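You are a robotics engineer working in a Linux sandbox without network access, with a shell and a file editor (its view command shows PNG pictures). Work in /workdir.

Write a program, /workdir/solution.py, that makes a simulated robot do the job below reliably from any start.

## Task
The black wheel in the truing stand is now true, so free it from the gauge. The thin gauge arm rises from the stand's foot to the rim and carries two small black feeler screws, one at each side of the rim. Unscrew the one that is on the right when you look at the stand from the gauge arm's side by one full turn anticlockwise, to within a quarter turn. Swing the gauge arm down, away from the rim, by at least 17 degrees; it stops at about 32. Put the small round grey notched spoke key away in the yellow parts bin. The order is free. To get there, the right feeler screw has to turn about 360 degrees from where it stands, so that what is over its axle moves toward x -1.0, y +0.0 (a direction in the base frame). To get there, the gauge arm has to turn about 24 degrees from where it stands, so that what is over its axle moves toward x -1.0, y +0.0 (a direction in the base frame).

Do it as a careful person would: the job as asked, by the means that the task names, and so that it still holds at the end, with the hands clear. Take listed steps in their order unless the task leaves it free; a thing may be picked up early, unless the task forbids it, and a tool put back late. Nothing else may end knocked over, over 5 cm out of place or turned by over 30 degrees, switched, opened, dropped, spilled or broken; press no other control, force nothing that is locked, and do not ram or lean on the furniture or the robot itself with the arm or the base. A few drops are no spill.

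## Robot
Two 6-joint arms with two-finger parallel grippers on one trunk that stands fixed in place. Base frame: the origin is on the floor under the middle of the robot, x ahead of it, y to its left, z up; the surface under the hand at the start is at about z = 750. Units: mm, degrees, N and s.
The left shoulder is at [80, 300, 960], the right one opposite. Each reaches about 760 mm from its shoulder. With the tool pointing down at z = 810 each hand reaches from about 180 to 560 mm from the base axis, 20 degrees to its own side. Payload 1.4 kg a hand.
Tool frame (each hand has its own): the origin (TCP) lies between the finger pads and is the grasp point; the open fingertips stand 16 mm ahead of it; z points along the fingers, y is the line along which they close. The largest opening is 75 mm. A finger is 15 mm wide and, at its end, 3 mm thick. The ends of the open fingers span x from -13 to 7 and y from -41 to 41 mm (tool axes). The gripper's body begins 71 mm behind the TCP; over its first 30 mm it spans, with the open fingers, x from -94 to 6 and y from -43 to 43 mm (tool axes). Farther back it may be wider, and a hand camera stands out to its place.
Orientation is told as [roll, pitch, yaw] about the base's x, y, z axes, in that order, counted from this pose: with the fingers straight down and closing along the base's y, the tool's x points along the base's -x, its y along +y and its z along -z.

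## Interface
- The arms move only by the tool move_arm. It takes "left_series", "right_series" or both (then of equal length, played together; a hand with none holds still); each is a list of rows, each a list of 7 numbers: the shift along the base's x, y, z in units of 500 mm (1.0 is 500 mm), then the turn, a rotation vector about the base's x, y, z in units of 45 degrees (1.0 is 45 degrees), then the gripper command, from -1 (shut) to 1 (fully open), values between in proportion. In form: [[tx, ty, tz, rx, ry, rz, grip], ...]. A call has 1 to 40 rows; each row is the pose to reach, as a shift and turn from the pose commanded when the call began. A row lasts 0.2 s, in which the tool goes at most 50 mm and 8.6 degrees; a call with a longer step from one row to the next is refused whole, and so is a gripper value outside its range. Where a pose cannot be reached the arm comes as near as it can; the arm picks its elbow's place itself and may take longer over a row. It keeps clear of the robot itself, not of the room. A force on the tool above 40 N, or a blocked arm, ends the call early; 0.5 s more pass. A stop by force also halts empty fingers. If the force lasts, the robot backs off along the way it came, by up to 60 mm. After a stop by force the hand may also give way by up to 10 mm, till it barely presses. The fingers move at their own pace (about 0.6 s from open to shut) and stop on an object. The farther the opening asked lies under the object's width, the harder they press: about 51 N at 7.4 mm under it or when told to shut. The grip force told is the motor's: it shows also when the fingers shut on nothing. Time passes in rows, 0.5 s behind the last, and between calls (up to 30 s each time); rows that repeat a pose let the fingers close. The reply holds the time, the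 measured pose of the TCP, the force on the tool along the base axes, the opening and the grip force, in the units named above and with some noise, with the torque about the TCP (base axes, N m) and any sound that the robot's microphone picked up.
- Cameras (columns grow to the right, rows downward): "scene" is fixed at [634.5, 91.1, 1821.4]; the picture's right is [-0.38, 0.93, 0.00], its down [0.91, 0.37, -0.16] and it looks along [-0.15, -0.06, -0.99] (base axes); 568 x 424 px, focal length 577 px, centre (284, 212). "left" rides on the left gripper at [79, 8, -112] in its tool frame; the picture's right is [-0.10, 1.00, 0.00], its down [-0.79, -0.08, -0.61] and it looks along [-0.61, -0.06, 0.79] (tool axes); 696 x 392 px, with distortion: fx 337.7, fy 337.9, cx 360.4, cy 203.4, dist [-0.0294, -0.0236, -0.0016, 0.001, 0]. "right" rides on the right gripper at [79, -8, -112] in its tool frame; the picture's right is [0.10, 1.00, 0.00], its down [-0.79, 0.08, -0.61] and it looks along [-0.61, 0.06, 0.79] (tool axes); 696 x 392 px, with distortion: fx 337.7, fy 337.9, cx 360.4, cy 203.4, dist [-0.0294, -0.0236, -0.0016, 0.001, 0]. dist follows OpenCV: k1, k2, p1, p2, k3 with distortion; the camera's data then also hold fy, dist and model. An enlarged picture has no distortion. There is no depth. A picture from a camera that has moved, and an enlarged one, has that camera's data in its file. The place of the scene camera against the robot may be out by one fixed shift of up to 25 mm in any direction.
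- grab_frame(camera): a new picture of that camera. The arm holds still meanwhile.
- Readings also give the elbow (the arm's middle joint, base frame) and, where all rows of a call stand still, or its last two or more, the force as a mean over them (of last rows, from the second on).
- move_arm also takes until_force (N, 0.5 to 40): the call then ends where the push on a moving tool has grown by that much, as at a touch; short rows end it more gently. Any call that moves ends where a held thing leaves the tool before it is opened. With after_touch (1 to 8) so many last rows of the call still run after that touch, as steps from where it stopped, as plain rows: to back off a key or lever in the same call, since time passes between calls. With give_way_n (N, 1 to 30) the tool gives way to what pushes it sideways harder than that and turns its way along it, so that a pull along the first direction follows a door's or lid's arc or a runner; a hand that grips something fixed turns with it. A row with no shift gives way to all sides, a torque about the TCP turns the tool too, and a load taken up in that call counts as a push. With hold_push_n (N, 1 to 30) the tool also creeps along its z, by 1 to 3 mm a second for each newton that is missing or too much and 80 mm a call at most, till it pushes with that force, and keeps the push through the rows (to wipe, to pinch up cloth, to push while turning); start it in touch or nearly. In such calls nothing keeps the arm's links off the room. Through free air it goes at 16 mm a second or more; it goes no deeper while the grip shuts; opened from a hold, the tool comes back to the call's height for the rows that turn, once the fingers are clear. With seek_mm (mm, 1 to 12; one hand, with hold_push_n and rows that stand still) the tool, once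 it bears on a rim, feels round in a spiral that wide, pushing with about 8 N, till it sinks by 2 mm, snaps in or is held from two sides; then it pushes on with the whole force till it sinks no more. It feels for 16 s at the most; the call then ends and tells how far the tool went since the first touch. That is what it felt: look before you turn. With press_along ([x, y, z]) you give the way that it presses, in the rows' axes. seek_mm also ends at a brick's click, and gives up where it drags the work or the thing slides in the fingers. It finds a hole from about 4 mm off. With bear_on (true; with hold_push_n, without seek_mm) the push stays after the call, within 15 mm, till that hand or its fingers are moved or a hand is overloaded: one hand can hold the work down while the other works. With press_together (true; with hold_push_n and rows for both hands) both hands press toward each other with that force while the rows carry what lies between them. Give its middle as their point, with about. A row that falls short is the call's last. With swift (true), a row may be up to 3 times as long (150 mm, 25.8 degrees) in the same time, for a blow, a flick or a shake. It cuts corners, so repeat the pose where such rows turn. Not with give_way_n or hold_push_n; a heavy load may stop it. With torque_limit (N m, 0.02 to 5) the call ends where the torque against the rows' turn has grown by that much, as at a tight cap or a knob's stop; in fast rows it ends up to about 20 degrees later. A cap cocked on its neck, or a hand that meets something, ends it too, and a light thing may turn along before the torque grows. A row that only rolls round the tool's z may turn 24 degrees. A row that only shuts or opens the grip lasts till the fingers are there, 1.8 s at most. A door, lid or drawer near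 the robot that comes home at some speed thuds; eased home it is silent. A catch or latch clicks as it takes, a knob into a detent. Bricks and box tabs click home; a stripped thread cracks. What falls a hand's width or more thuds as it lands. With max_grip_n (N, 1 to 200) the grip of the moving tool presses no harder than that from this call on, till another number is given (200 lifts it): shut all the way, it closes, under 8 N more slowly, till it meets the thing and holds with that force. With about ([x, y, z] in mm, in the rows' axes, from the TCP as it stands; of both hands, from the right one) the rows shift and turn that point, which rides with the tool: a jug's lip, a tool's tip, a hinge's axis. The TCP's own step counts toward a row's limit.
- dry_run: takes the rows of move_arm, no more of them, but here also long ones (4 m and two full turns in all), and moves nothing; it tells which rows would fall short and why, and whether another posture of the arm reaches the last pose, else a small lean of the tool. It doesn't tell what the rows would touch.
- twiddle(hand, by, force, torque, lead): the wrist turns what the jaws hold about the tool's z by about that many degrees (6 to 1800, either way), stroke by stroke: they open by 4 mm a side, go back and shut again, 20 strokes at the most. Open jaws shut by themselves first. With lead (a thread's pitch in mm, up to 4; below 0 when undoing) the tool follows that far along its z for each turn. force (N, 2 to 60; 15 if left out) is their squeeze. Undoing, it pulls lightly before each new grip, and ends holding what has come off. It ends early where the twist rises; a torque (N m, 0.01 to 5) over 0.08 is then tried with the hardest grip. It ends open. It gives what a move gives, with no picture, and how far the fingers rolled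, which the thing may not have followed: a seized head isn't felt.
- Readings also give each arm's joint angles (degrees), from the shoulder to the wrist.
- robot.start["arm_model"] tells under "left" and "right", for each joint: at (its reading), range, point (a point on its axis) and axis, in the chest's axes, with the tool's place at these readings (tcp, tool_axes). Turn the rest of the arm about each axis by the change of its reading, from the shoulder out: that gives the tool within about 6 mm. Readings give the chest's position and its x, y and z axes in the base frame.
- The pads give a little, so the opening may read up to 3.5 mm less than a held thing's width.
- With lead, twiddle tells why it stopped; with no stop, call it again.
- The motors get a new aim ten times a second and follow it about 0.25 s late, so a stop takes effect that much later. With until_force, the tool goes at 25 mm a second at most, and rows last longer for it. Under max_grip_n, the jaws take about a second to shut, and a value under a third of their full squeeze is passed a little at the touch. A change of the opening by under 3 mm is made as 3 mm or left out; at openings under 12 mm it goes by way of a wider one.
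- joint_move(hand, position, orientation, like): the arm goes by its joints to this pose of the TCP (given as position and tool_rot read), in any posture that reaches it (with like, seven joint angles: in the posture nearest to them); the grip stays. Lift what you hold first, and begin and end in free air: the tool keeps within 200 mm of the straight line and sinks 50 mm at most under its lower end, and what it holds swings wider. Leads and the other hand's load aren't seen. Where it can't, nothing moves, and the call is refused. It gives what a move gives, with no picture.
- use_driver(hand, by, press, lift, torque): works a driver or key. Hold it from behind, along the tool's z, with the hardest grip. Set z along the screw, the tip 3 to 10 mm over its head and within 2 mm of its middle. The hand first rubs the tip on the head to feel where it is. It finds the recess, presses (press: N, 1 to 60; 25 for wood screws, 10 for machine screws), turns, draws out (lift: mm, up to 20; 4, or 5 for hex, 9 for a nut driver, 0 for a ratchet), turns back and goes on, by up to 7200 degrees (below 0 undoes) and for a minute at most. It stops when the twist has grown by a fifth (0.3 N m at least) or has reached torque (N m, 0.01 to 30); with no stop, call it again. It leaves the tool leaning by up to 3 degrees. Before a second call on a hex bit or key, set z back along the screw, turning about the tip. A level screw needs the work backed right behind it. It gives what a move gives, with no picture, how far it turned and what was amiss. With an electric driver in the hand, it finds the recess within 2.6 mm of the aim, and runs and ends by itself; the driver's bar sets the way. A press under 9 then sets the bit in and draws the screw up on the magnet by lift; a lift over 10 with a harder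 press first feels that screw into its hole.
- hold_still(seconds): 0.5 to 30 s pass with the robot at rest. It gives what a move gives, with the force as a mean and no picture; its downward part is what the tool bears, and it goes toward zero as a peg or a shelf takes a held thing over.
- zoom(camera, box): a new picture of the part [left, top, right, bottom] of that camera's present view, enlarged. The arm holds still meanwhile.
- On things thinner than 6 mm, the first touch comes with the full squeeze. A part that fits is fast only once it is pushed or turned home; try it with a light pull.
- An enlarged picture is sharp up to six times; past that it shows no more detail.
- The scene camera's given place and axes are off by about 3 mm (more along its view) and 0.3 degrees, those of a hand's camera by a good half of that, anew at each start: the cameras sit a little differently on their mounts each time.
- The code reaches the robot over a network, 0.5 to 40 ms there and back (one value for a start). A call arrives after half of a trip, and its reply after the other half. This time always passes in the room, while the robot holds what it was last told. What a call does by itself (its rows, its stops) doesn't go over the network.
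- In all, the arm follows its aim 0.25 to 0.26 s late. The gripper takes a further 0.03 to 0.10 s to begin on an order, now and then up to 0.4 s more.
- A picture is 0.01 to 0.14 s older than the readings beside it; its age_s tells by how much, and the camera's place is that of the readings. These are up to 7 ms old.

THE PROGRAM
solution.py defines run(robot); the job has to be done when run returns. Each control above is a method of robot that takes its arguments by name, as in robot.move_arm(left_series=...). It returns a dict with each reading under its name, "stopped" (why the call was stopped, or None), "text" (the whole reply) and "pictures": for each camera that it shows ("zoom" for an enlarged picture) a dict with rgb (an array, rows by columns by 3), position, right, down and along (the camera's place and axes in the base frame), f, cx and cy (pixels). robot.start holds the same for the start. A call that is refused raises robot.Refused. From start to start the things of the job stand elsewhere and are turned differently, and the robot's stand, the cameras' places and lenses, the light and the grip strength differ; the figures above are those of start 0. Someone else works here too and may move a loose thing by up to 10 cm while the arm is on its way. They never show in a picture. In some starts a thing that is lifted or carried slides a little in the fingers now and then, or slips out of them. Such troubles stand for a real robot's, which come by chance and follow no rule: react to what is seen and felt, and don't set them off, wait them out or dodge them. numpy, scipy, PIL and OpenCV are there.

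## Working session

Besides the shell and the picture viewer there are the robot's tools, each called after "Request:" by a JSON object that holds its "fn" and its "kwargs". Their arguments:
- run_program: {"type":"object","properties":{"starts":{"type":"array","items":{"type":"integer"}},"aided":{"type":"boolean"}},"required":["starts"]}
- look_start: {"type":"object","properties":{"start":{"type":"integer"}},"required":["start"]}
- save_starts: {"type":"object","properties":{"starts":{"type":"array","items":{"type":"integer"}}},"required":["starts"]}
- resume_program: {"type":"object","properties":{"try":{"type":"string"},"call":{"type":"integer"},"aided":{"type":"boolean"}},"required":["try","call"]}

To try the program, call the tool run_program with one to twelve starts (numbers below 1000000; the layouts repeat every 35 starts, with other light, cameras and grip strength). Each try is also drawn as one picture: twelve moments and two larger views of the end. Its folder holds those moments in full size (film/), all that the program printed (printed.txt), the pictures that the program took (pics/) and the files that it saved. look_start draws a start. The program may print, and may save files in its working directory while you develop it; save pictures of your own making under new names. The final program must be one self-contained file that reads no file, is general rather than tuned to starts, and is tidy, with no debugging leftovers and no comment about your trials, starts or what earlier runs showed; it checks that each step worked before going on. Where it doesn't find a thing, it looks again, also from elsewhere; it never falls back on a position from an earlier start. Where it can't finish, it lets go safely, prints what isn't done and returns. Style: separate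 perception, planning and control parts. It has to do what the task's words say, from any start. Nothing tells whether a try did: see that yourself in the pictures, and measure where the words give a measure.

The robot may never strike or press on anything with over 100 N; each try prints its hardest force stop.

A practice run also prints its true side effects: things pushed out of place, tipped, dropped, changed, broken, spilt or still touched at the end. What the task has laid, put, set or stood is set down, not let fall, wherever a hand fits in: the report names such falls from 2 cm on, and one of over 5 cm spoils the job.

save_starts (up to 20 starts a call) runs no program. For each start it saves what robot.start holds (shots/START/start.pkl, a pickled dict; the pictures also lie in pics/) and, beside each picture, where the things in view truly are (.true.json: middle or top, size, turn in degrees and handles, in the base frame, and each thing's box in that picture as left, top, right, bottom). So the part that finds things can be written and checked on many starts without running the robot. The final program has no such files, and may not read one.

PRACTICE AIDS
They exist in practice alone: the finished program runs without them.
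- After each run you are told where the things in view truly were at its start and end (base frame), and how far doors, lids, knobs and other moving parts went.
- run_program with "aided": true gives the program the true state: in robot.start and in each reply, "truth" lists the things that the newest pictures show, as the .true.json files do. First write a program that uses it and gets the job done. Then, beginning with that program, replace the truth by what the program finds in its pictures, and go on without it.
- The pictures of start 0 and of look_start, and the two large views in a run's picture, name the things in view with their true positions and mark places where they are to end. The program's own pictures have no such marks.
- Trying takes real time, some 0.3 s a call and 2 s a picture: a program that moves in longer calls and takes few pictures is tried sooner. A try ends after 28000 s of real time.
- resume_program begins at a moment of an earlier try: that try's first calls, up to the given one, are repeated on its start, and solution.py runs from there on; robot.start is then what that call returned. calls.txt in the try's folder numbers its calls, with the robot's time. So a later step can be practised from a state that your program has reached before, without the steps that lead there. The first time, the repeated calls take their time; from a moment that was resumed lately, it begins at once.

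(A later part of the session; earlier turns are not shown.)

```bash
cd /workdir/dev; cat p2_vision.py
```

```text
# ======================================================================================
# Perception
# ======================================================================================

class View:
    """A picture with its pinhole camera; box is the part of the camera's whole view that it shows."""

    def __init__(self, picture, box=(0, 0, 0, 0)):
        self.box = np.array(box, float)
        left, _, right = np.linalg.svd(np.column_stack([picture[name] for name in ("right", "down", "along")]))
        self.pose = Pose(np.array(picture["position"], float), left @ right)
        self.focal = picture["f"]
        self.centre = np.array([picture["cx"], picture["cy"]]) - 0.5
        self.rgb = np.asarray(picture["rgb"], np.float32)
        self.size = np.array(self.rgb.shape[1::-1])
        self.hidden = np.zeros(self.rgb.shape[:2], np.uint8)

    def hide(self, pieces):
        for piece in pieces:
            hull = cv2.convexHull(np.round(np.clip(self.project(piece), -3e4, 3e4)).astype(np.int32))
            cv2.fillConvexPoly(self.hidden, hull, 1)
            cv2.polylines(self.hidden, [hull], True, 1, int(np.ceil(3 * self.scale(piece.mean(axis=0)))))

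    def project(self, points):
        local = self.pose.to_local(points)
        return self.centre + self.focal * local[..., :2] / np.maximum(local[..., 2:], 1)

    def ray(self, pixels):
        offsets = (np.asarray(pixels, float) - self.centre) / self.focal
        return offsets @ self.pose.axes[:, :2].T + self.pose.axes[:, 2]

    def at_height(self, pixels, z):
        ray = self.ray(pixels)
        return self.pose.position + ray * (z - self.pose.position[2]) / np.minimum(ray[..., 2:], -1e-3)

    def scale(self, point):
        """Pixels per mm at a point."""
        return self.focal / max(self.pose.to_local(point)[2], 40)

    def contains(self, pixels, margin=0):
        return np.all((pixels >= margin) & (pixels <= self.size - 1 - margin), axis=-1)

    def nearest(self, image, pixels):
        at = np.clip(np.round(pixels), 0, self.size - 1).astype(int)
        return image[at[..., 1], at[..., 0]]

    def shows(self, points):
        pixels = self.project(points)
        return self.contains(pixels) & (self.nearest(self.hidden, pixels) == 0)

    def log_colours(self, blur):
        return np.log(cv2.GaussianBlur(self.rgb, (0, 0), blur) + 12).transpose(2, 0, 1)

    # Cues: images that are high on a thing and lower around it, whatever the exposure.
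    @cached_property
    def dark(self):
        return -self.log_colours(0.8).mean(axis=0)

    @cached_property
    def grey(self):
        red, _, blue = self.log_colours(1.2)
        return 3 * (blue - red)

    @cached_property
    def yellow(self):
        red, green, blue = self.log_colours(0.8)
        return 2 * (green - blue) - 2 * np.abs(red - green)


Outline = namedtuple("Outline", "first second part piece pixels normals")
Found = namedtuple("Found", "thing score")
score_of = attrgetter("score")
GOOD_FIT, SURE_FIT = 0.55, 0.72


def outline_of(view, thing, spacing):
    """Evenly spaced points on the visible silhouette of a thing, each a part of the way between two corners."""
    corners = thing.corners()
    pixels = view.project(corners)
    depth = view.pose.to_local(corners)[:, 2]
    covered = view.hidden.copy()
    edges = [np.zeros((0, 3), int)]
    for piece, (a, b) in enumerate(thing.shape.spans):
        own = pixels[a:b]
        if depth[a:b].min() < 20 or (own.max(axis=0) < 0).any() or (own.min(axis=0) > view.size).any():
            continue
        hull = a + cv2.convexHull(own.astype(np.float32), returnPoints=False)[:, 0]
        cv2.fillConvexPoly(covered, np.round(8 * pixels[hull]).astype(np.int32), 1, shift=3)
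        edges.append(np.column_stack([hull, np.roll(hull, -1), np.full(len(hull), piece)]))
    edges = np.vstack(edges)
    sides = pixels[edges[:, 1]] - pixels[edges[:, 0]]
    lengths = np.linalg.norm(sides, axis=1)
    stations = np.arange(spacing / 2, lengths.sum() - 1e-6, spacing)
    index = np.searchsorted(np.cumsum(lengths), stations)
    part = 1 - (np.cumsum(lengths)[index] - stations) / lengths[index]
    first, second, piece = edges[index].T
    points = pixels[first] + part[:, None] * sides[index]
    normals = sides[index, ::-1] * [1, -1] / lengths[index, None]
    part = part * depth[first] / (part * depth[first] + (1 - part) * depth[second])
    keep = view.contains(points, 4) & (view.nearest(view.hidden, points) == 0)
    for distance in (2, 4):
        keep &= view.nearest(covered, points + distance * normals) == 0
    return Outline(first[keep], second[keep], part[keep, None], piece[keep], points[keep], normals[keep])


def find_edges(view, cue, outline, reach):
    """For each outline point: the offset along its normal to the best falling edge, and that edge's weight."""
    span = 1 + int(reach / 8)
    steps = np.arange(-reach - span - 1, reach + span + 2)
    at = outline.pixels[:, None] + steps[:, None] * outline.normals[:, None]
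    profile = map_coordinates(getattr(view, cue), [at[..., 1], at[..., 0]], order=1, mode="nearest")
    clear = view.nearest(view.hidden, at) == 0
    fall = (profile[:, :-2 * span] - profile[:, 2 * span:]) * clear[:, :-2 * span] * clear[:, 2 * span:]
    before, here, after = fall[:, :-2], fall[:, 1:-1], fall[:, 2:]
    offsets = steps[span + 1:-span - 1]
    merit = np.sqrt(np.clip(here, 0, 0.6)) * (here >= before) * (here >= after) * np.exp(-(offsets / reach) ** 2)
    best = np.arange(len(merit)), merit.argmax(axis=1)
    bend = np.minimum(before[best] - 2 * here[best] + after[best], -1e-6)
    offset = offsets[best[1]] + np.clip((before[best] - after[best]) / (2 * bend), -0.5, 0.5)
    return offset, np.clip(here[best] / 0.15, 0, 1) * (merit[best] > 0)


def agreement(views, cue, thing, pieces=None, tolerance=0.5):
    """The share of the thing's outline that lies on an edge in the pictures."""
    hits = []
    for view in views:
        outline = outline_of(view, thing, 3)
        allowed = max(1.3, tolerance * view.scale(thing.anchor))
        offset, weight = find_edges(view, cue, outline, int(2 * allowed) + 2)
        hit = weight * (np.abs(offset) < allowed)
        hits.append(hit if pieces is None else hit[np.isin(outline.piece, pieces)])
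    hits = np.concatenate(hits)
    return hits.sum() / max(len(hits), 25)


def fit_outline(views, cue, prior, spread, reaches, start=None):
    """Adjust a thing till its outline lies on the pictures' edges.

    spread is the prior's uncertainty in each entry of the adjustment; reaches tells, for each round,
    how far in mm an edge is sought.
    """
    spread = np.asarray(spread, float)
    change = np.zeros(len(spread)) if start is None else np.array(start, float)
    for reach_mm in reaches:
        thing = prior.adjusted(change)
        nudged = np.array([prior.adjusted(change + step).corners() for step in 0.01 * np.eye(len(spread))])
        matrix, vector = np.diag(spread ** -2), -change * spread ** -2
        for view in views:
            outline = outline_of(view, thing, 4)
            reach = int(np.clip(reach_mm * view.scale(thing.anchor), 2, 40))
            offset, weight = find_edges(view, cue, outline, reach)
            weight *= 0.25 / (1 + (3 * offset / reach) ** 2) / max(1, reach / 4) ** 2
            points = nudged[:, outline.first] * (1 - outline.part) + nudged[:, outline.second] * outline.part
            slopes = ((view.project(points) - outline.pixels) * outline.normals).sum(axis=-1) / 0.01
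            matrix += (slopes * weight) @ slopes.T
            vector += (slopes * weight) @ offset
        change += np.linalg.solve(matrix, vector)
    return prior.adjusted(change)


def peaks(score, count, apart):
    """Indices of the highest local maxima of an array."""
    tops = np.argwhere((score == maximum_filter(score, apart, mode="nearest")) & (score > 0))
    return tops[np.argsort(-score[tuple(tops.T)])[:count]]


def likely_adjustments(view, cue, thing, size, radius, count):
    """Turns of the thing about the camera, and changes of its distance, that bring its outline near edges."""
    blur = float(np.clip(view.scale(thing.anchor), 1.5, 6))
    image = cv2.GaussianBlur(getattr(view, cue), (0, 0), blur)
    slope = np.stack(np.gradient(image)[::-1], axis=-1) * blur
    slope /= np.linalg.norm(slope, axis=-1, keepdims=True) + 0.04
    slope[view.hidden > 0] = 0
    slope[[0, -1]] = slope[:, [0, -1]] = 0
    line = np.arange(-radius, radius + 1, blur)
    shifts = np.stack(np.meshgrid(line, line), axis=-1)
    ray = thing.anchor - view.pose.position
    pixel = view.project(thing.anchor)
    found = []
    for farther in (-0.08, 0.0, 0.08):
        change = np.r_[farther * ray, np.zeros(size - 3)]
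        outline = outline_of(view, thing.adjusted(change), 4)
        weights = 1 / (1 + (np.linalg.norm(outline.pixels - pixel, axis=1) / (40 * view.scale(thing.anchor))) ** 2)
        chosen = slice(None, None, 1 + len(weights) // 400)
        slopes = view.nearest(slope, shifts[:, :, None] + outline.pixels[chosen])
        score = -(slopes * outline.normals[chosen]).sum(axis=-1) @ weights[chosen] / max(weights[chosen].sum(), 1)
        for row, column in peaks(score, count, 7):
            aside = unit(view.ray(pixel + shifts[row, column]))
            moved = change.copy()
            moved[:3] = (1 + farther) * np.linalg.norm(ray) * aside - ray
            moved[3:6] = np.degrees(np.cross(unit(ray), aside))
            found.append((score[row, column], moved))
    return [moved for _, moved in sorted(found, key=lambda entry: -entry[0])[:count]]


def stand_guesses(view, count):
    """Places and headings of the stand, gauge arm up, at which the rim and knobs fall on thin dark things."""
    level = Stand.upright(np.zeros(2), 0.0)
    scale = view.scale(view.at_height(view.size / 2, level.knob[2])) if view.ray(view.size / 2)[2] < -0.7 else 1.0

    def thin(width):
        disc = cv2.getStructuringElement(cv2.MORPH_ELLIPSE, (2 * int(width * scale / 2) + 1,) * 2)
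        image = np.clip(cv2.morphologyEx(view.dark, cv2.MORPH_TOPHAT, disc) / 0.7, 0, 1) - 0.45
        image[view.hidden > 0] = 0
        image[[0, -1]] = image[:, [0, -1]] = 0
        return image

    band = thin(75)
    rim = level.pose.to_base(lathe([(RIM_RADIUS, 0)], 60)[:, 0] + WHEEL_CENTRE)
    knobs = level.pose.to_base([SCREW_AXIS + offset * Y for offset in (-50, -34, 34, 50)])
    beside = np.vstack([knobs[[0, 3]] + shift for shift in (-26 * X, 26 * X)] + [knobs[[0, 3]] + [-22 * Y, 22 * Y]])
    flanks = np.vstack([rim[rim[:, 2] > 1100] + offset * level.axis for offset in (-32, 32)])
    points = np.vstack([rim, knobs, beside, flanks])
    weights = np.r_[np.ones(len(rim)), [5, 3, 3, 5], np.full(len(beside), -1.5), np.full(len(flanks), -0.4)]
    xs, ys, yaws = np.arange(100, 900, 8.0), np.arange(-900, 900, 8.0), np.arange(-120, 121, 4.0)
    grid = np.stack(np.meshgrid(xs, ys, [0.0], indexing="ij"), axis=-1)[:, :, 0]
    likely = view.nearest(band, view.project(grid + level.knob[2] * Z)) > 0
    score = np.zeros((len(xs), len(ys), len(yaws)))
    for index, yaw in enumerate(yaws):
        pixels = view.project(grid[likely][:, None] + points @ turn(Z, yaw).T)
        score[likely, index] = view.nearest(band, pixels) @ weights
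    return [Stand.upright(np.array([xs[i], ys[j]]), yaws[k]) for i, j, k in peaks(score, count, 9)]


def stand_score(views, stand):
    return (agreement(views, "dark", stand, Stand.SCREW_PIECES) + agreement(views, "dark", stand)) / 2


def fit_stand(camera, wide, prior, shift, angles, swing):
    """The stand near a prior that is off by about shift (mm), angles and swing (degrees)."""
    spread = np.r_[[shift] * 3, np.broadcast_to(angles, 3), swing, 0.01]
    radius = 1.5 * shift * wide.scale(prior.anchor) + np.radians(spread[3]) * wide.focal
    fits = [fit_outline([wide], "dark", prior, spread, (7, 5, 4, 3, 2, 1.5), start)
            for start in likely_adjustments(wide, "dark", prior, len(spread), radius, 3)]
    best = max(fits + [prior], key=lambda fit: stand_score([wide], fit))
    if not wide.shows(best.knob):
        return Found(prior, 0.0)
    views = [wide, camera.enlarged(wide, best.knob + 8 * best.axis, 30)]
    spread[-1] = 0.5
    best = fit_outline(views, "dark", best, spread, (3, 2, 1.5, 1, 0.7, 0.5))
    return Found(best, stand_score(views, best))


def find_stand(camera, shift, tilt):
    """The stand, gauge arm up, anywhere in a camera's view; the camera may be off by shift and tilt."""
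    whole = camera.view()
    best = Found(None, GOOD_FIT)
    for guess in stand_guesses(whole, 6):
        wide = camera.enlarged(whole, guess.pose.to_base(SCREW_AXIS + [70, 0, -40]), 190)
        best = max(best, fit_stand(camera, wide, guess, shift, (tilt, tilt, 5), 0.05), key=score_of)
        if best.score > SURE_FIT:
            break
    return best.thing


def yellow_mask(view):
    return (view.yellow > np.percentile(view.yellow, 15) + 0.6) & (view.hidden == 0)


def yellow_patches(view):
    contours, _ = cv2.findContours(yellow_mask(view).astype(np.uint8), cv2.RETR_EXTERNAL, cv2.CHAIN_APPROX_SIMPLE)
    return sorted(contours, key=cv2.contourArea)[-3:]


def bin_guesses(view):
    """Bins laid over the large yellow patches of a picture."""
    guesses = []
    for patch in yellow_patches(view):
        rim = view.at_height(patch[:, 0], TABLE_Z + BIN_HEIGHT - 30)[:, :2].astype(np.float32)
        centre, size, yaw = cv2.minAreaRect(rim)
        if min(size) > 60 and max(size) < 450:
            guesses += [Bin.at(centre, yaw + quarter) for quarter in (0, 90)]
    return guesses


def bin_score(view, parts_bin):
    """How well the bin's silhouette and a yellow patch cover each other."""
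    pixels = np.round(8 * view.project(parts_bin.corners())).astype(np.int32)
    expected = np.zeros_like(view.hidden)
    for a, b in parts_bin.shape.spans:
        cv2.fillConvexPoly(expected, cv2.convexHull(pixels[a:b]), 1, shift=3)
    expected[view.hidden > 0] = 0
    patches = [cv2.drawContours(np.zeros_like(expected), [patch], 0, 1, cv2.FILLED) for patch in yellow_patches(view)]
    return max([(patch & expected).sum() / max((patch | expected).sum(), 1) for patch in patches], default=0)


def fit_bin(view, guesses, tilt):
    """The best fitting bin near any of the guesses, with its low front at either end."""
    spread = (30, 30, 12, tilt, tilt, 8)
    fits = [fit_outline([view], "yellow", either, spread, (45, 40, 30, 20, 14, 10, 7, 5, 3, 2))
            for guess in guesses for either in (guess, guess.reversed())]
    return max([Found(fit, bin_score(view, fit)) for fit in fits] + [Found(None, SURE_FIT)], key=score_of).thing


def find_bin(camera, tilt):
    whole = camera.view()
    rough = fit_bin(whole, bin_guesses(whole), tilt)
    return rough and fit_bin(camera.enlarged(whole, rough.anchor + 60 * Z, 170), [rough], tilt)


def bin_contents(view, parts_bin):
    """Points of the bin's floor, in its frame, at which something other than the floor is seen."""
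    local = lattice((-64, 64), (-100, 92), [BIN_FLOOR], 4)
    floor = parts_bin.pose.to_base(local)
    pixels = view.project(floor)
    seen = view.shows(floor) & parts_bin.encloses(view.at_height(pixels, parts_bin.anchor[2] + BIN_HEIGHT))
    return local[seen & ~view.nearest(yellow_mask(view), pixels)]


def key_guesses(view, centre, radius, count):
    """Places within a radius of a point at which a grey ring of the key's size lies flat."""
    step = 1.5 if radius < 200 else 2.0
    line = np.arange(-radius - 30, radius + 30, step)
    plane = np.stack(np.meshgrid(line, line, [0.0], indexing="ij"), axis=-1)[:, :, 0] + centre + KEY_HEIGHT * Z
    pixels = view.project(plane).astype(np.float32)
    image = cv2.remap(view.grey, pixels[..., 0], pixels[..., 1], cv2.INTER_LINEAR, borderMode=cv2.BORDER_REPLICATE)
    xs, ys = np.meshgrid(*[np.arange(-18, 19) * step] * 2, indexing="ij")
    sector = (np.degrees(np.arctan2(ys, xs)) % 360) // 45

    def mean(inner, outer, index):
        kernel = (np.hypot(xs, ys) >= inner) & (np.hypot(xs, ys) <= outer) & (sector == index)
        return cv2.filter2D(image, -1, (kernel / kernel.sum()).astype(np.float32))

    contrast = np.sort([mean(12, 17, index) - np.maximum(mean(2, 9, index), mean(21, 26, index))
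                        for index in range(8)], axis=0)
    score = (contrast[1:5].mean(axis=0) - 0.03) * view.shows(plane)
    return [Key.at(plane[i, j], z=centre[2]) for i, j in peaks(score, count, 15)]


def fit_key(view, guess, rise, tilt):
    """The key near a guess whose height is off by about rise (mm)."""
    key = fit_outline([view], "grey", guess, (rise + 4, rise + 4, rise, tilt, tilt, 0.01), (4, 3, 2, 1.5, 1, 1))
    return Found(key, agreement([view], "grey", key, tolerance=0.8))


def find_key(camera, centre, radius, rise, tilt):
    """The key within a radius of a point that is about as high as what it lies on."""
    whole = camera.view()
    for guess in key_guesses(whole, centre, radius, 4):
        found = fit_key(camera.enlarged(whole, guess.anchor, 32), guess, rise, tilt)
        if found.score > GOOD_FIT:
            return found.thing
    return None


def find_fingertips(view, tool):
    """Where the open fingers appear in the tool's frame, which is how far its camera is off."""
    view.hidden[:] = 0
    view.hide([tool.to_base(Fingertips.ROOTS)])
    tips = fit_outline([view], "dark", Fingertips(tool), (2, 2, 2, 0.01, 0.01, 0.01), (6, 5, 4, 3, 2, 1, 1))
    return tool.to_local(tips.anchor) if agreement([view], "dark", tips) > GOOD_FIT else np.zeros(3)
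```

```bash
cd /workdir/dev; cat p3_planning.py p4_control.py
```

```text
# ======================================================================================
# Planning
# ======================================================================================

class Kinematics:
    """The six joints of one arm; skew turns the tool axes that the joints give into the true ones."""

    UPPER_ARM, FOREARM, WRIST_LINK = np.array([[264.0, 0, 0], [245.0, 0, 60.0], [74.0, 0, 0]])
    WRIST_TO_TCP = np.array([44.0, 0, 166.3])
    SHOULDER_RADIUS = 20.0
    LOW = np.array([-148.0, -88, 20, -88, 2, -118])
    HIGH = np.array([173.0, 118, 175, 88, 178, 118])

    def __init__(self, sign):
        self.sign = sign
        self.base = np.array([60.0, 300.0 * sign, 960.0])
        self.skew = np.eye(3)

    def joints(self, pose):
        """The joint angles of a tool pose; the arm is stretched toward one that is too far."""
        axes = pose.axes @ self.skew.T
        wrist = pose.position - axes @ self.WRIST_TO_TCP - self.base
        swivel = heading(wrist)
        plane = turn(Z, swivel)
        tool_x, tool_y, tool_z = axes.T @ plane
        dip = np.degrees(np.arctan2(-tool_z[2], tool_z[0]))
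        link = turn(Y, dip)
        roll = np.degrees(np.arctan2(tool_y @ link[:, 2], -tool_x @ link[:, 2]))
        out, _, up = wrist @ plane - link @ self.WRIST_LINK - self.SHOULDER_RADIUS * X
        upper, fore = np.linalg.norm(self.UPPER_ARM), np.linalg.norm(self.FOREARM)
        bend = np.arccos(np.clip((out ** 2 + up ** 2 - upper ** 2 - fore ** 2) / (2 * upper * fore), -1, 1))
        rise = np.degrees(np.arctan2(up, out) + np.arctan2(fore * np.sin(bend), upper + fore * np.cos(bend)))
        elbow = np.degrees(bend + np.arctan2(self.FOREARM[2], self.FOREARM[0]))
        return np.array([-self.sign * swivel, 90 - rise, elbow, (dip + rise - elbow + 180) % 360 - 180,
                         90 + self.sign * np.degrees(np.arcsin(np.clip(tool_z[1], -1, 1))), -self.sign * roll])

    def pose(self, joints):
        axes = turn(Z, -self.sign * joints[0])
        position = self.base + self.SHOULDER_RADIUS * axes[:, 0]
        for angle, link in zip(joints[1:4] - [90, 0, 0], (self.UPPER_ARM, self.FOREARM, self.WRIST_LINK)):
            axes = axes @ turn(Y, angle)
            position = position + axes @ link
        axes = axes @ turn(Z, self.sign * (joints[4] - 90)) @ turn(X, -self.sign * joints[5]) @ turn(Y, 90)
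        return Pose(position + axes @ self.WRIST_TO_TCP, axes @ self.skew)

    def margin(self, poses):
        """By how many degrees the joints stay within their ranges at all these poses."""
        joints = np.array([self.joints(pose) for pose in poses])
        return min((joints - self.LOW).min(), (self.HIGH - joints).min())

    def path(self, start, goal):
        """Poses on the way along which all joints turn evenly."""
        first, last = self.joints(start), self.joints(goal)
        count = int(np.abs(last - first).max() / 6) + 1
        while True:
            path = [self.pose(joints) for joints in np.linspace(first, last, count + 1)]
            if (np.array([a.gap(b) for a, b in zip(path, path[1:])]) < (36, 7)).all():
                return path[1:]
            count += 1

    def folded(self, swivel):
        """The hand drawn in and raised, with the arm turned to a heading."""
        return Pose(self.base + turn(Z, swivel) @ [270, 0, 80], downward_axes(swivel, 12))

    def parked(self):
        return self.folded(90 * self.sign)


class Surroundings:
    """The things that a hand has to keep clear of."""

    FAR = 40.0

    def __init__(self, things):
        self.tree = cKDTree(np.vstack([np.zeros((1, 3))] + [thing.bulk() for thing in things if thing]))

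    def clearance(self, poses, points):
        """The least distance of points of the tool from the things, and of all but the fingers from the table."""
        placed = np.array([pose.to_base(points) for pose in poses])
        distances = self.tree.query(placed.reshape(-1, 3), distance_upper_bound=self.FAR)[0]
        return min(self.FAR, distances.min(), placed[:, points[:, 2] < -30, 2].min() - TABLE_Z)


def straight_path(start, goal, step=30.0, step_angle=6.0):
    distance, angle = start.gap(goal)
    count = int(max(distance / step, angle / step_angle)) + 1
    return [start.toward(goal, part) for part in np.arange(1, count + 1) / count]


def arc_path(start, centre, axis, degrees, step):
    count = int(abs(degrees) / step) + 1
    return [start.turned(centre, turn(axis, angle)) for angle in np.linspace(0, degrees, count + 1)]


def plan_route(kinematics, surroundings, start, goal, width):
    """The first way between two poses that keeps well clear, else the clearest one."""
    def above(pose):
        return pose.shifted(max(0.0, TABLE_Z + 220 - pose.position[2]) * Z)

    def drawn_in(pose):
        return kinematics.folded(-kinematics.sign * kinematics.joints(pose)[0])

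    points = hand_points(width)
    wanted = surroundings.clearance([start, goal], points) - 3
    routes = []
    for stops in ([], [above(goal)], [above(start), above(goal)], [drawn_in(goal), above(goal)],
                  [above(start), drawn_in(start), drawn_in(goal), above(goal)], [drawn_in(start), drawn_in(goal)]):
        stops = [start] + [stop for stop in stops if kinematics.margin([stop]) > 0] + [goal]
        path = [pose for a, b in zip(stops, stops[1:]) for pose in kinematics.path(a, b)]
        routes.append((surroundings.clearance(path, points), path))
        if routes[-1][0] >= wanted:
            break
    clearance, path = max(routes, key=lambda route: route[0])
    if clearance < 6:
        raise Trouble("no clear way for the arm")
    return path


def downward_axes(yaw, tilt, lean=0.0):
    """Tool axes with the fingers down; tilt swings them away from the camera's side, lean sideways."""
    return turn(Z, yaw) @ turn(Y, -tilt) @ turn(X, lean) @ TOOL_DOWN


def plan_look(kinematics, surroundings, target, distance):
    """A pose from which the hand's camera sees a point just ahead of the fingers."""
    in_tool = CAMERA_ON_TOOL + distance * turn(Y, -24) @ Z
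    outward = heading(target - kinematics.base)
    for tilt, aside in product((0, 15, 30, 45), (0, -30, 30, -60, 60)):
        axes = downward_axes(outward + aside, tilt)
        pose = Pose(target - axes @ in_tool, axes)
        if kinematics.margin([pose]) > 5 and surroundings.clearance([pose], hand_points(FULL_OPENING)) > 35:
            return pose
    return None


Reach = namedtuple("Reach", "pose way")


def best_reach(kinematics, surroundings, points, options):
    """Of (cost, pose) options, the one that the hand gets to with most room for its cost, and the way out from it."""
    ample = 22.0
    best, best_merit = None, -np.inf
    for cost, pose in sorted(options, key=lambda option: option[0]):
        if ample - cost <= best_merit:
            break
        if kinematics.margin([pose]) < 4 or surroundings.clearance([pose], points) < max(LEAST_ROOM, best_merit + cost):
            continue
        for way in (-pose.axes[:, 2], Z):
            poses = [pose.shifted(distance * way) for distance in np.linspace(0, APPROACH, 7)]
            room = min(ample, surroundings.clearance(poses, points))
            if room >= LEAST_ROOM and room - cost > best_merit and kinematics.margin(poses[::3]) > 2:
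                best, best_merit = Reach(pose, way), room - cost
    return best


LEAST_ROOM = 7.0
APPROACH = 150.0
KEY_OPENING, RELEASE_OPENING = 56.0, 45.0


def key_grip(underside, axes):
    """The tool with the lowest part of its fingertips beside the middle of the key's underside."""
    corner = np.array([5.5 * np.clip(-axes[2, 0] * 3, -1, 1), 0, FINGERTIP])
    lowest = min((axes @ [x, y, FINGERTIP])[2] for x, y in product((-5.5, 5.5), (-KEY_RADIUS, KEY_RADIUS)))
    return Pose(underside - np.r_[(axes @ corner)[:2], lowest], axes)


def plan_pick(kinematics, surroundings, key):
    sight = np.linspace(CAMERA_ON_TOOL, [0, 0, 0], 15)
    outward = heading(key.anchor - kinematics.base)
    options = [(abs(tilt) / 3 + abs(aside) / 40, key_grip(key.anchor, downward_axes(outward + aside, tilt)))
               for tilt, aside in product(range(-20, 46, 5), range(-110, 111, 10))]
    return best_reach(kinematics, surroundings, np.vstack([hand_points(KEY_OPENING), sight]), options)


def plan_place(kinematics, surroundings, parts_bin, contents):
    """Where and how to lay the key on the bin's floor, beside what lies there if the hand has room for that."""
    outward = heading(parts_bin.anchor - kinematics.base)
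    spots = block(range(-45, 46, 15), range(-90, 91, 15), [BIN_FLOOR])
    free = np.linalg.norm(spots[:, None] - contents, axis=-1).min(axis=1, initial=100)
    crowding = np.clip(KEY_RADIUS + 20 - free, 0, 24) / 4
    spots = parts_bin.pose.to_base(spots)
    points = hand_points(RELEASE_OPENING)
    options = []
    for tilt, lean, aside in product(range(-30, 51, 10), range(-30, 31, 10), range(-120, 121, 10)):
        grip = key_grip(np.zeros(3), downward_axes(outward + aside, tilt, lean))
        costs = crowding + abs(tilt) / 15 + abs(lean) / 8
        options += [(cost, grip.shifted(spot)) for cost, spot in zip(costs, spots)]
    return best_reach(kinematics, surroundings, points, options)


KNOB_ON_PADS = np.array([-1.0, 0.0, 7.0])
KnobPlan = namedtuple("KnobPlan", "slant pitch merit")


def knob_grip(stand, plan):
    """The tool on the right knob, slanted from the screw's axis and pitched about it."""
    axes = stand.pose.axes @ turn(Y, plan.pitch) @ turn(Z, -plan.slant) @ np.column_stack([-X, Z, Y])
    return Pose(stand.knob - axes @ KNOB_ON_PADS, axes)


def swing_path(stand, grip, degrees):
    return arc_path(grip, stand.pose.position, -stand.axis, degrees, 2.0)


def unscrew_path(stand, grip, degrees):
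    return arc_path(grip, stand.knob, -stand.axis, degrees, 5.0)


def plan_knob_move(kinematics, stand, path_for, degrees):
    """The grip that leaves the joints most room in a move with the knob, or None."""
    plans = []
    for slant, pitch in product((45, 60, 75, 90), np.arange(0, 100, 3.0)):
        path = path_for(stand, knob_grip(stand, KnobPlan(slant, pitch, 0)), degrees)
        margin = kinematics.margin(path[::4] + path[-1:])
        if margin > 2:
            plans.append(KnobPlan(slant, pitch, min(margin, 20) - slant / 10 - abs(pitch - 45) / 30))
    return max(plans, key=attrgetter("merit"), default=None)


# ======================================================================================
# Control
# ======================================================================================

class Camera:
    """A camera of the robot, giving pictures without distortion."""

    def __init__(self, robot, name):
        self.robot, self.name = robot, name
        self.size = np.array(np.shape(robot.start["pictures"][name]["rgb"])[1::-1])

    def _take(self, box):
        return View(self.robot.zoom(camera=self.name, box=box)["pictures"]["zoom"], box)

    def view(self):
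        return self._take([0, 0, *self.size.tolist()])

    def enlarged(self, earlier, point, radius):
        """A picture of a radius (mm) round a point, aimed by an earlier view from the same place."""
        shrink = (earlier.box[2] - earlier.box[0]) / earlier.size[0]
        centre = earlier.box[:2] + shrink * earlier.project(point)
        half = self.size / 2 * np.clip(2 * radius * shrink * earlier.scale(point) / self.size[1], 1 / 6, 1)
        centre = np.clip(centre, half, self.size - half)
        return self._take([int(round(value)) for value in np.r_[centre - half, centre + half]])


class Arm(Camera):
    """One arm with its gripper and camera. Its joints are soft, so the command leads them by their friction."""

    FRICTION = np.array([0.12, 0.65, 0.3, 0.25, 0.18, 0.2])

    def __init__(self, robot, name, sign):
        super().__init__(robot, name)
        self.kinematics = Kinematics(sign)
        self._read(robot.start)
        self.command, self.opening = self.pose, FULL_OPENING
        self.camera_error = np.zeros(3)

    def _read(self, reply):
        rotation = Rotation.from_euler("xyz", reply[f"{self.name}_tool_rot"], degrees=True).as_matrix()
        self.pose = Pose(np.array(reply[f"{self.name}_position"], float), rotation @ TOOL_DOWN @ self.kinematics.skew)
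        self.width = reply[f"{self.name}_width"]
        self.reply = reply

    def _take(self, box):
        view = super()._take(box)
        axes = self.pose.axes
        view.pose = view.pose.turned(self.pose.position, axes @ self.kinematics.skew @ axes.T)
        view.pose = view.pose.shifted(-axes @ self.camera_error)
        view.hide([self.pose.to_base(piece) for piece in hand_pieces(self.width)])
        return view

    def calibrate_camera(self):
        self.camera_error += find_fingertips(self.view(), self.pose)

    def align(self, seen, true_axes):
        """Correct the tool's axes by a thing whose true axes are known; gives that thing, corrected too."""
        rotation = true_axes @ seen.pose.axes.T
        change = self.pose.axes.T @ rotation @ self.pose.axes
        if np.linalg.norm(turn_vector(self.kinematics.skew @ change)) > 12:
            return seen
        self.kinematics.skew = self.kinematics.skew @ change
        self.pose, self.command = (Pose(pose.position, pose.axes @ change) for pose in (self.pose, self.command))
        return seen._replace(pose=seen.pose.turned(self.pose.position, rotation))

    def _play(self, commands):
        for first in range(0, len(commands), 40):
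            batch = commands[first:first + 40]
            rows = [np.r_[(pose.position - self.command.position) / 500,
                          turn_vector(pose.axes @ self.command.axes.T) / 45,
                          2 * self.opening / FULL_OPENING - 1].tolist() for pose in batch]
            reply = self.robot.move_arm(**{f"{self.name}_series": rows})
            self._read(reply)
            self.command = self.pose if reply["stopped"] else batch[-1]
            if reply["stopped"]:
                raise Trouble(f"the {self.name} arm was stopped: {reply['stopped']}")

    def follow(self, path):
        joints = np.array([self.kinematics.joints(pose) for pose in [self.pose] + path])
        lead, commands = np.zeros(6), [self.command]
        for step, aim in zip(np.diff(joints, axis=0), joints[1:]):
            lead = np.clip(lead + 8 * step, -self.FRICTION, self.FRICTION)
            commands += straight_path(commands[-1], self.kinematics.pose(aim + lead), 48, 8.4)
        self._play(commands[1:] + commands[-1:])

    def move(self, goal, step=25.0):
        self.follow(straight_path(self.pose, goal, step))

    def settle(self, goal):
        """Make up for what the soft joints leave of a move through free air."""
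        aim = self.kinematics.joints(goal)
        for _ in range(3):
            if self.pose.gap(goal)[0] < 1.2:
                return
            present = self.kinematics.joints(self.pose)
            way, lead = np.sign(aim - present), self.kinematics.joints(self.command) - present
            lead = np.where(np.abs(aim - present) > 0.05, way * np.maximum(way * lead, self.FRICTION), lead / 2)
            command = self.kinematics.pose(aim + lead)
            self._play(straight_path(self.command, command) + [command])

    def jump(self, goal):
        """Go by the robot's own joint motion, which also tells exactly what is commanded."""
        rotation = Rotation.from_matrix(goal.axes @ self.kinematics.skew.T @ TOOL_DOWN)
        self._read(self.robot.joint_move(hand=self.name, position=goal.position.tolist(),
                                         orientation=rotation.as_euler("xyz", degrees=True).tolist()))
        self.command = goal

    def set_opening(self, opening):
        self.opening = opening
        self._play([self.command] * 4)
```

```bash
cd /workdir/dev; cat dbg.py; echo ------; cat devlib.py; echo ------; cat e4.py; echo ------; cat e5.py; echo -----; cat t_st2.py; echo -----; cat t_plan.py; cat util.py; cat build.sh; ls ../runs ../shots
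```

```text
import pickle
np.set_printoptions(precision=1,suppress=True,linewidth=170)
def truth(r):
    return {t['name']:t for t in r['truth']} if isinstance(r['truth'],list) else {t['name']:t for t in r['truth']['things']}
LOG=open('log.txt','w')
def log(*a): print(*a,file=LOG,flush=True)
SHOTS=[]
def keep(tag,view,arm):
    SHOTS.append(dict(tag=tag,pose=tuple(view.pose),focal=view.focal,centre=view.centre,rgb=view.rgb.astype(np.uint8),hidden=view.hidden,box=view.box,tool=tuple(arm.pose),width=arm.width));pickle.dump(SHOTS,open('shots.pkl','wb'))
------
import sys,os,time,glob
sys.path.insert(0,'/workdir/dev')
from util import *
for f in sorted(glob.glob('/workdir/dev/p[0-9]_*.py')): exec(compile(open(f).read(),f,'exec'))
np.set_printoptions(precision=1,suppress=True,linewidth=170)
def draw(view,thing,col=(0,255,0),im=None):
    if im is None:
        im=np.clip(view.rgb[:,:,::-1],0,255).astype(np.uint8).copy(); im[view.hidden>0]=im[view.hidden>0]//2+np.array([60,0,0],np.uint8)
    for u in outline_of(view,thing,4).pixels: cv2.circle(im,tuple(np.round(u*8).astype(int)),5,col,-1,cv2.LINE_AA,3)
    return im
def true_stand(s):
    T=truth_of(s);a=np.array(T['right feeler screw']['axis']);yaw=round(np.degrees(np.arctan2(-a[0],a[1]))/5)*5
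    mid=(np.array(T['right feeler screw']['handles'][0])+T['left feeler screw']['handles'][0])/2
    return Stand.upright(mid[:2],yaw)
CAM={'left':(np.array([79,8,-112.]),np.array([[-.1,1,0],[-.79,-.08,-.61],[-.61,-.06,.79]]).T),'right':(np.array([79,-8,-112.]),np.array([[.1,1,0],[-.79,.08,-.61],[-.61,.06,.79]]).T)}
def tool_of(pic,h):
    v=View(pic);u,_,vt=np.linalg.svd(CAM[h][1]);R=v.pose.axes@(u@vt).T
    return Pose(v.pose.position-R@CAM[h][0],R)
def undist(p):
    K=np.array([[p['f'],0,p['cx']-.5],[0,p['fy'],p['cy']-.5],[0,0,1]]);K2=K.copy();K2[1,1]=p['f']
    q=dict(p);q['rgb']=cv2.undistort(np.asarray(p['rgb']),K,np.array(p['dist'],float),None,K2);return q
def toolpose(r,h): return Pose(np.array(r[h+'_position'],float),Rotation.from_euler('xyz',r[h+'_tool_rot'],degrees=True).as_matrix()@TOOL_DOWN)
def true_bin(s): T=truth_of(s)['yellow parts bin'];return Bin.at(T['centre'],T['yaw'])
def shots(d):
    out=[]
    for s in pickle.load(open(d+'/shots.pkl','rb')):
        P=Pose(*s['pose']);v=View(dict(position=P.position,right=P.axes[:,0],down=P.axes[:,1],along=P.axes[:,2],f=s['focal'],cx=s['centre'][0]+.5,cy=s['centre'][1]+.5,rgb=s['rgb']),s['box']);v.hidden=s['hidden']
        v.tag,v.tool,v.width=s['tag'],Pose(*s['tool']),s['width'];out.append(v)
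    return out
------
import pickle
np.set_printoptions(precision=1,suppress=True,linewidth=170)
def truth(r):
    return {t['name']:t for t in r['truth']} if isinstance(r['truth'],list) else {t['name']:t for t in r['truth']['things']}
LOG=open('log.txt','w')
def log(*a): print(*a,file=LOG,flush=True)
def run(robot):
    T=truth(robot.start); K=np.array(T['right feeler screw']['handles'][0]);ax=np.array(T['right feeler screw']['axis'])
    yaw=heading(ax)-90
    stand=Stand.upright(K[:2]+49*ax[:2],yaw)
    plan=plan_knob_move(stand,SIGNS,swing_path,25)
    log(plan)
    arm=Arm(robot,plan.side);s=SIGNS[plan.side]
    arm.move(arm.pose.shifted(120*Z))
    arm.jump(Pose(np.array([330,300.*s,1050]),turn(Y,-30)@TOOL_DOWN))
    fits=[]
    def look(stand,shift,angle,swing):
        wide=arm.view();near=arm.view(wide.project(stand.knob),(shift+25)*wide.scale(stand.knob))
        f=fit_stand([wide,near],stand,shift,angle,swing)
        TT=truth(robot.hold_still(seconds=.5)) if 0 else {}
        log('look %.2f'%f.score,'knob',f.thing.knob,'d',f.thing.knob-stand.knob,'rot',turn_vector(f.thing.pose.axes@stand.pose.axes.T),'swing %.1f'%f.thing.swing,'tool',arm.pose.to_local(f.thing.knob))
        fits.append((tuple(f.thing.pose),f.thing.swing,tuple(arm.pose),arm.width));pickle.dump(fits,open('fits.pkl','wb'))
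        return f.thing
    def rep(tag,goal):
        r=arm.reply;h=arm.side
        log(tag,'t',r['t'],'miss',arm.pose.position-goal.position,turn_vector(arm.pose.axes@goal.axes.T),'w',arm.width,r[h+'_grasp_force'],'F',arm.force,r[h+'_ft_torque'],r['stopped'])
    def state():
        r=robot.zoom(camera='scene',box=[0,0,568,424]);TT=truth(r)
        log('TRUTH',[(n,TT[n]['now']) for n in ('right feeler screw','gauge arm') if n in TT])
    for back,sh,an in ((150,20,5),(50,6,2)):
        g=knob_grip(stand,plan.slant,plan.pitch).backed(back);arm.travel(g);rep('travel',g)
        stand=look(stand,sh,an,.05)
    arm.set_opening(50)
    def grab(stand,plan):
        g=knob_grip(stand,plan.slant,plan.pitch).shifted(-15*stand.axis);arm.move(g);rep('pre',g)
        stand=look(stand,5,2,2 if stand.swing>1 else .05)
        g=knob_grip(stand,plan.slant,plan.pitch);arm.move(g,8);rep('in',g);arm.settle(g);rep('settled',g)
        stand=look(stand,3,1,.5 if stand.swing>1 else .05)
        arm.set_opening(0,max_grip_n=25);rep('closed',g)
        return stand
    stand=grab(stand,plan)
    path=swing_path(stand,arm.pose,25)
    for part in (path[1:4],path[4:8],path[8:]):
        arm.follow(part);rep('swing',part[-1])
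    state()
    arm.set_opening(50);rep('open',path[-1])
    stand=Stand(stand.pose,25.)
    stand=look(stand,6,2,4)
    for k in range(6):
        plan=plan_knob_move(stand,[plan.side],unscrew_path,60);log(plan)
        arm.move(arm.pose.shifted(-15*stand.axis))
        stand=grab(stand,plan)
        p0=arm.pose;path=unscrew_path(stand,arm.pose,60);arm.follow(path[1:]);rep('turn',path[-1])
        log('turned',turn_vector(arm.pose.axes@p0.axes.T)@stand.axis)
        arm.set_opening(50);state()
    arm.move(arm.pose.shifted(-15*stand.axis));arm.move(arm.pose.backed(80))
------
def run(robot):
    T=truth(robot.start);L,R=Arm(robot,'left',1),Arm(robot,'right',-1);sc=Camera(robot,'scene')
    for a in (L,R):
        a.calibrate_camera();log(a.camera_error);a.move(a.pose.shifted(120*Z));a.jump(a.kinematics.parked())
    b=find_bin(sc,.3);t=T['yellow parts bin'];log(b.anchor,heading(b.pose.axes[:,0]),t)
    keep('binscene',sc.enlarged(sc.view(),b.anchor+60*Z,170),L)
    S=Surroundings([b])
    for d,tilt,aside in ((400,15,0),(330,30,40),(330,30,-50),(280,10,0)):
        axes=downward_axes(heading(b.anchor-L.kinematics.base)+aside,tilt);g=Pose(b.anchor+60*Z-axes@(CAMERA_ON_TOOL+d*turn(Y,-22)@Z),axes)
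        if L.kinematics.margin([g])<1 or g.position[1]<130: log('skip',d);continue
        L.follow(L.kinematics.path(L.pose,g));keep('bin',L.view(),L)
    if T['yellow parts bin']['yaw']!=108: return
    L.follow(L.kinematics.path(L.pose,L.kinematics.folded(0)));L.set_opening(40)
    for axes,p in ((np.column_stack([-Y,-Z,X]),[470,230,1150]),(np.column_stack([Z,-Y,X]),[470,230,1150]),(np.column_stack([-Z,Y,X]),[470,230,1150])):
        g=Pose(np.array(p,float),axes)
        if L.kinematics.margin([g])<1: log('skip',axes);continue
        L.follow(L.kinematics.path(L.pose,g));w=sc.view();keep('hand',sc.enlarged(w,L.pose.to_base([0,0,-90]),125),L)
-----
exec(open('/workdir/dev/devlib.py').read())
ims=[]
for s in [2,4,7,20,22,31]:
    d=f'/workdir/runs/007_start{s}/pics/';fs=sorted(f[:-4] for f in glob.glob(d+'*.png') if '/000_' not in f);ts=true_stand(s)
    for k in (5,7,9):
        ps=[load(fs[k]),load(fs[k+1])];V=[View(p) for p in ps];tp=tool_of(ps[0],'left' if s==2 else 'right')
        for v in V: v.hide([tp.to_base(x) for x in hand_pieces(75)])
        class C: enlarged=lambda *a: V[1]
        t0=time.time();f=fit_stand(C(),V[0],ts,15,4,.05);R=ts.pose.axes@f.thing.pose.axes.T
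        print(s,k,'%.2f'%f.score,'tool',turn_vector(R)@tp.axes,'tcp err',f.thing._replace(pose=f.thing.pose.turned(tp.position,R)).knob-ts.knob,'%.2f %.1fs'%(f.thing.backed,time.time()-t0))
        if (s,k) in ((22,9),(31,5),(2,7)): ims+=[draw(v,f.thing) for v in V]
cv2.imwrite('t.png',tile(ims,2))
-----
exec(open('/workdir/dev/devlib.py').read())
kin=Kinematics(1)
q=kin.joints(Pose(np.array([450,200,900.]),downward_axes(30,20,10)));print(kin.pose(q).gap(Pose(np.array([450,200,900.]),downward_axes(30,20,10))))
def att(p):
    e=Rotation.from_matrix(p.axes@TOOL_DOWN).as_euler('xyz',degrees=True);return np.round([e[2],-e[1],e[0]])
for s in map(int,sys.argv[1:] or range(35)):
    st,b=true_stand(s),true_bin(s);T=truth_of(s);key=Key.at(T['round spoke key']['centre']);S=Surroundings([st,b])
    W=[t['centre'] for c in ['scene','left'] for t in json.load(open(f'/workdir/shots/{s}/pics/000_{c}.true.json'))['things'] if t['name']=='axle washer']
    W=b.pose.to_local(W);C=np.vstack([W+turn(Z,a)@[11,0,0] for a in range(0,360,45)])
    t0=time.time();p=plan_pick(kin,S,key);t1=time.time();q=plan_place(kin,S,b,C);t2=time.time();l=plan_look(kin,S,b.anchor+60*Z,400)
    def room(r,w): return round(S.clearance([r.pose.shifted(d*r.way) for d in np.linspace(0,150,7)],hand_points(w)))
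    print(s,'pick',p and (att(p.pose),room(p,56),'Z' if p.way is Z else 'z'),'bin',b.anchor[:2],T['yellow parts bin']['yaw'],'place',q and (b.pose.to_local(q.pose.to_base([0,0,16]))[:2],att(q.pose),room(q,45),'Z' if q.way is Z else 'z'),'look',l and att(l)[1],'%.1f %.1f'%(t1-t0,t2-t1))
import json,cv2,numpy as np,pickle
def load(path):
    d=json.load(open(path+'.json'))
    p={k:(np.array(v,float) if isinstance(v,list) else v) for k,v in d.items()}
    p['rgb']=cv2.imread(path+'.png')[:,:,::-1].copy()
    return p
def truth_of(s):
    T={}
    for c in ['scene','left','right']:
        for t in json.load(open(f'/workdir/shots/{s%35}/pics/000_{c}.true.json'))['things']:
            T.setdefault(t['name'],t)
    return T
def start_of(s): return pickle.load(open(f'/workdir/shots/{s}/start.pkl','rb'))
def tile(ims,cols,W=None):
    if W: ims=[cv2.resize(im,(W,int(round(im.shape[0]*W/im.shape[1]))),interpolation=cv2.INTER_AREA) for im in ims]
    W=max(i.shape[1] for i in ims);rows=[]
    for i in range(0,len(ims),cols):
        r=ims[i:i+cols];H=max(x.shape[0] for x in r)
        r=[np.pad(x,((0,H-x.shape[0]),(0,W-x.shape[1]),(0,0))) for x in r]+[np.zeros((H,W,3),np.uint8)]*(cols-len(r))
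        rows.append(np.hstack(r))
    return np.vstack(rows)
#!/bin/bash
cd /workdir/dev; cat p0_*.py p1_*.py p2_*.py p3_*.py p4_*.py "$@" > ../solution.py; python -c "import ast;ast.parse(open('/workdir/solution.py').read())"
../runs:
002_start0
004_start0
005_start0
006_start0
007_start2
007_start20
007_start22
007_start31
007_start4
007_start7
008_start4
009_start22
009_start7
010_start22
010_start7

../shots:
0
1
10
11
12
13
14
15
16
17
18
19
2
20
21
22
23
24
25
26
27
28
29
3
30
31
32
33
34
4
5
6
7
8
9
```

```bash
cd /workdir; cat shots/2/pics/000_scene.true.json; echo; cat shots/4/pics/000_scene.true.json; ls runs/007*
```

```text
{"time_s": 0.0, "things": [{"name": "right feeler screw", "centre": [545.0, 394.0, 1020.0], "handles": [[546.0, 393.0, 1020.0]], "moves": "turns", "axis": [-0.71, 0.7, 0.05], "pivot": [526.0, 412.0, 1021.0], "now": -0.0, "shut_open": [2160.0, -1440.0], "box": [340, 123, 351, 131]}, {"name": "gauge arm", "centre": [554.0, 488.0, 916.0], "handles": [[487.0, 452.0, 994.0]], "moves": "turns", "axis": [0.71, -0.7, -0.05], "pivot": [617.0, 568.0, 840.0], "now": 0.5, "shut_open": [0.0, 32.0], "box": [320, 108, 356, 133]}, {"name": "round spoke key", "centre": [250.0, 393.0, 753.0], "size": [35.0, 35.0, 7.0], "yaw": 67.0, "tilt": 0, "foot_top_z": [750.0, 757.0], "box": [249, 180, 259, 190]}, {"name": "yellow parts bin", "centre": [243.0, 595.0, 813.0], "size": [150.0, 235.0, 125.0], "yaw": -51.0, "tilt": 1, "foot_top_z": [750.0, 877.0], "handles": [[155.0, 523.0, 816.0]], "box": [201, 83, 274, 168]}, {"name": "axle washer", "centre": [251.0, 586.0, 756.0], "size": [22.0, 22.0, 2.0], "yaw": -51.0, "tilt": 1, "foot_top_z": [755.0, 757.0]}, {"name": "axle washer", "centre": [263.0, 626.0, 756.0], "size": [22.0, 22.0, 2.0], "yaw": -51.0, "tilt": 1,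 "foot_top_z": [755.0, 757.0]}, {"name": "axle washer", "centre": [302.0, 603.0, 756.0], "size": [22.0, 22.0, 2.0], "yaw": -51.0, "tilt": 1, "foot_top_z": [755.0, 757.0]}, {"name": "narrow clear bag", "centre": [472.0, 580.0, 772.0], "corners": [[524.0, 609.0, 778.0], [413.0, 577.0, 753.0], [429.0, 554.0, 753.0], [531.0, 603.0, 775.0]], "top_z": 782.0, "box": [291, 114, 316, 134]}, {"name": "left feeler screw", "centre": [478.0, 460.0, 1025.0], "handles": [[477.0, 462.0, 1025.0]], "moves": "turns", "axis": [0.71, -0.7, -0.05], "pivot": [496.0, 442.0, 1024.0], "now": 0.0, "shut_open": [2160.0, -1440.0], "box": [315, 107, 326, 116]}, {"name": "purple hanger packet", "centre": [422.0, 847.0, 758.0], "size": [90.0, 45.0, 8.0], "yaw": -129.0, "tilt": 0, "foot_top_z": [754.0, 762.0], "box": [261, 59, 281, 81]}, {"name": "left handwheel", "centre": [541.0, 669.0, 1106.0], "handles": [[538.0, 672.0, 1106.0]], "moves": "turns", "axis": [0.71, -0.7, -0.05], "pivot": [597.0, 614.0, 1102.0], "now": 0.0, "shut_open": [540.0, -5400.0], "box": [313, 13, 346, 43]}, {"name": "truing stand", "centre": [641.0, 589.0, 937.0], "size": [277.0, 281.0, 364.0], "yaw": -45.0, "tilt": 1, "foot_top_z": [753.0, 1121.0], "box": [295, 26, 408, 148]}]}
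{"time_s": 0.0, "things": [{"name": "right feeler screw", "centre": [664.0, -57.0, 1020.0], "handles": [[664.0, -59.0, 1020.0]], "moves": "turns", "axis": [0.0, 1.0, 0.05], "pivot": [664.0, -31.0, 1021.0], "now": -0.0, "shut_open": [2160.0, -1440.0], "box": [304, 143, 321, 156]}, {"name": "gauge arm", "centre": [737.0, 3.0, 916.0], "handles": [[664.0, 26.0, 994.0]], "moves": "turns", "axis": [0.0, -1.0, -0.05], "pivot": [838.0, 16.0, 840.0], "now": 0.5, "shut_open": [0.0, 32.0], "box": [223, 114, 313, 178]}, {"name": "round spoke key", "centre": [556.0, 140.0, 753.0], "size": [35.0, 35.0, 7.0], "yaw": 83.0, "tilt": 0, "foot_top_z": [750.0, 757.0], "box": [239, 266, 255, 282]}, {"name": "yellow parts bin", "centre": [651.0, 309.0, 812.0], "size": [150.0, 235.0, 125.0], "yaw": -2.0, "tilt": 0, "foot_top_z": [750.0, 875.0], "handles": [[648.0, 195.0, 815.0]], "box": [73, 201, 218, 319]}, {"name": "axle washer", "centre": [618.0, 375.0, 755.0], "size": [22.0, 22.0, 2.0], "yaw": -2.0, "tilt": 0, "foot_top_z": [754.0, 756.0], "box": [129, 288, 139, 299]}, {"name": "axle washer", "centre": [640.0, 344.0, 755.0], "size": [22.0, 22.0, 2.0], "yaw": -2.0, "tilt": 0, "foot_top_z": [754.0, 756.0], "box": [139, 273, 149, 283]}, {"name": "axle washer", "centre": [663.0, 309.0, 755.0], "size": [22.0, 22.0, 2.0], "yaw": -2.0, "tilt": 0, "foot_top_z": [754.0, 756.0], "box": [150, 256, 161, 267]}, {"name": "axle washer", "centre": [682.0, 358.0, 755.0], "size": [22.0, 22.0, 2.0], "yaw": -2.0, "tilt": 0, "foot_top_z": [754.0, 756.0], "box": [126, 258, 136, 268]}, {"name": "left feeler screw", "centre": [663.0, 37.0, 1025.0], "handles": [[663.0, 39.0, 1025.0]], "moves": "turns", "axis": [0.0, -1.0, -0.05], "pivot": [663.0, 12.0, 1023.0], "now": 0.0, "shut_open": [2160.0, -1440.0], "box": [260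, 164, 278, 178]}, {"name": "narrow clear bag", "centre": [744.0, 126.0, 772.0], "corners": [[801.0, 111.0, 778.0], [699.0, 166.0, 753.0], [694.0, 138.0, 753.0], [802.0, 101.0, 775.0]], "top_z": 782.0, "box": [211, 165, 227, 220]}, {"name": "thick cardboard core", "centre": [799.0, -260.0, 787.0], "size": [74.0, 70.0, 75.0], "yaw": -90.0, "tilt": 0, "foot_top_z": [750.0, 825.0], "box": [346, 78, 384, 123]}, {"name": "spoke nipple", "centre": [702.0, -6.0, 981.0], "moves": "turns", "axis": [0.8, -0.03, 0.6], "pivot": [700.0, -6.0, 980.0], "now": -15.0, "shut_open": [720.0, -900.0]}, {"name": "spoke nipple", "centre": [732.0, -8.0, 950.0], "moves": "turns", "axis": [0.64, -0.03, 0.76], "pivot": [730.0, -8.0, 948.0], "now": -190.0, "shut_open": [720.0, -900.0]}]}runs/007_start2:
calls.txt
film
film.png
fric.pkl
pics
printed.txt
solution.py

runs/007_start20:
calls.txt
film
film.png
fric.pkl
pics
printed.txt
solution.py

runs/007_start22:
calls.txt
film
film.png
fric.pkl
pics
printed.txt
solution.py

runs/007_start31:
calls.txt
film
film.png
fric.pkl
pics
printed.txt
solution.py

runs/007_start4:
calls.txt
film
film.png
fric.pkl
pics
printed.txt
solution.py

runs/007_start7:
calls.txt
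film
film.png
fric.pkl
pics
printed.txt
solution.py
```

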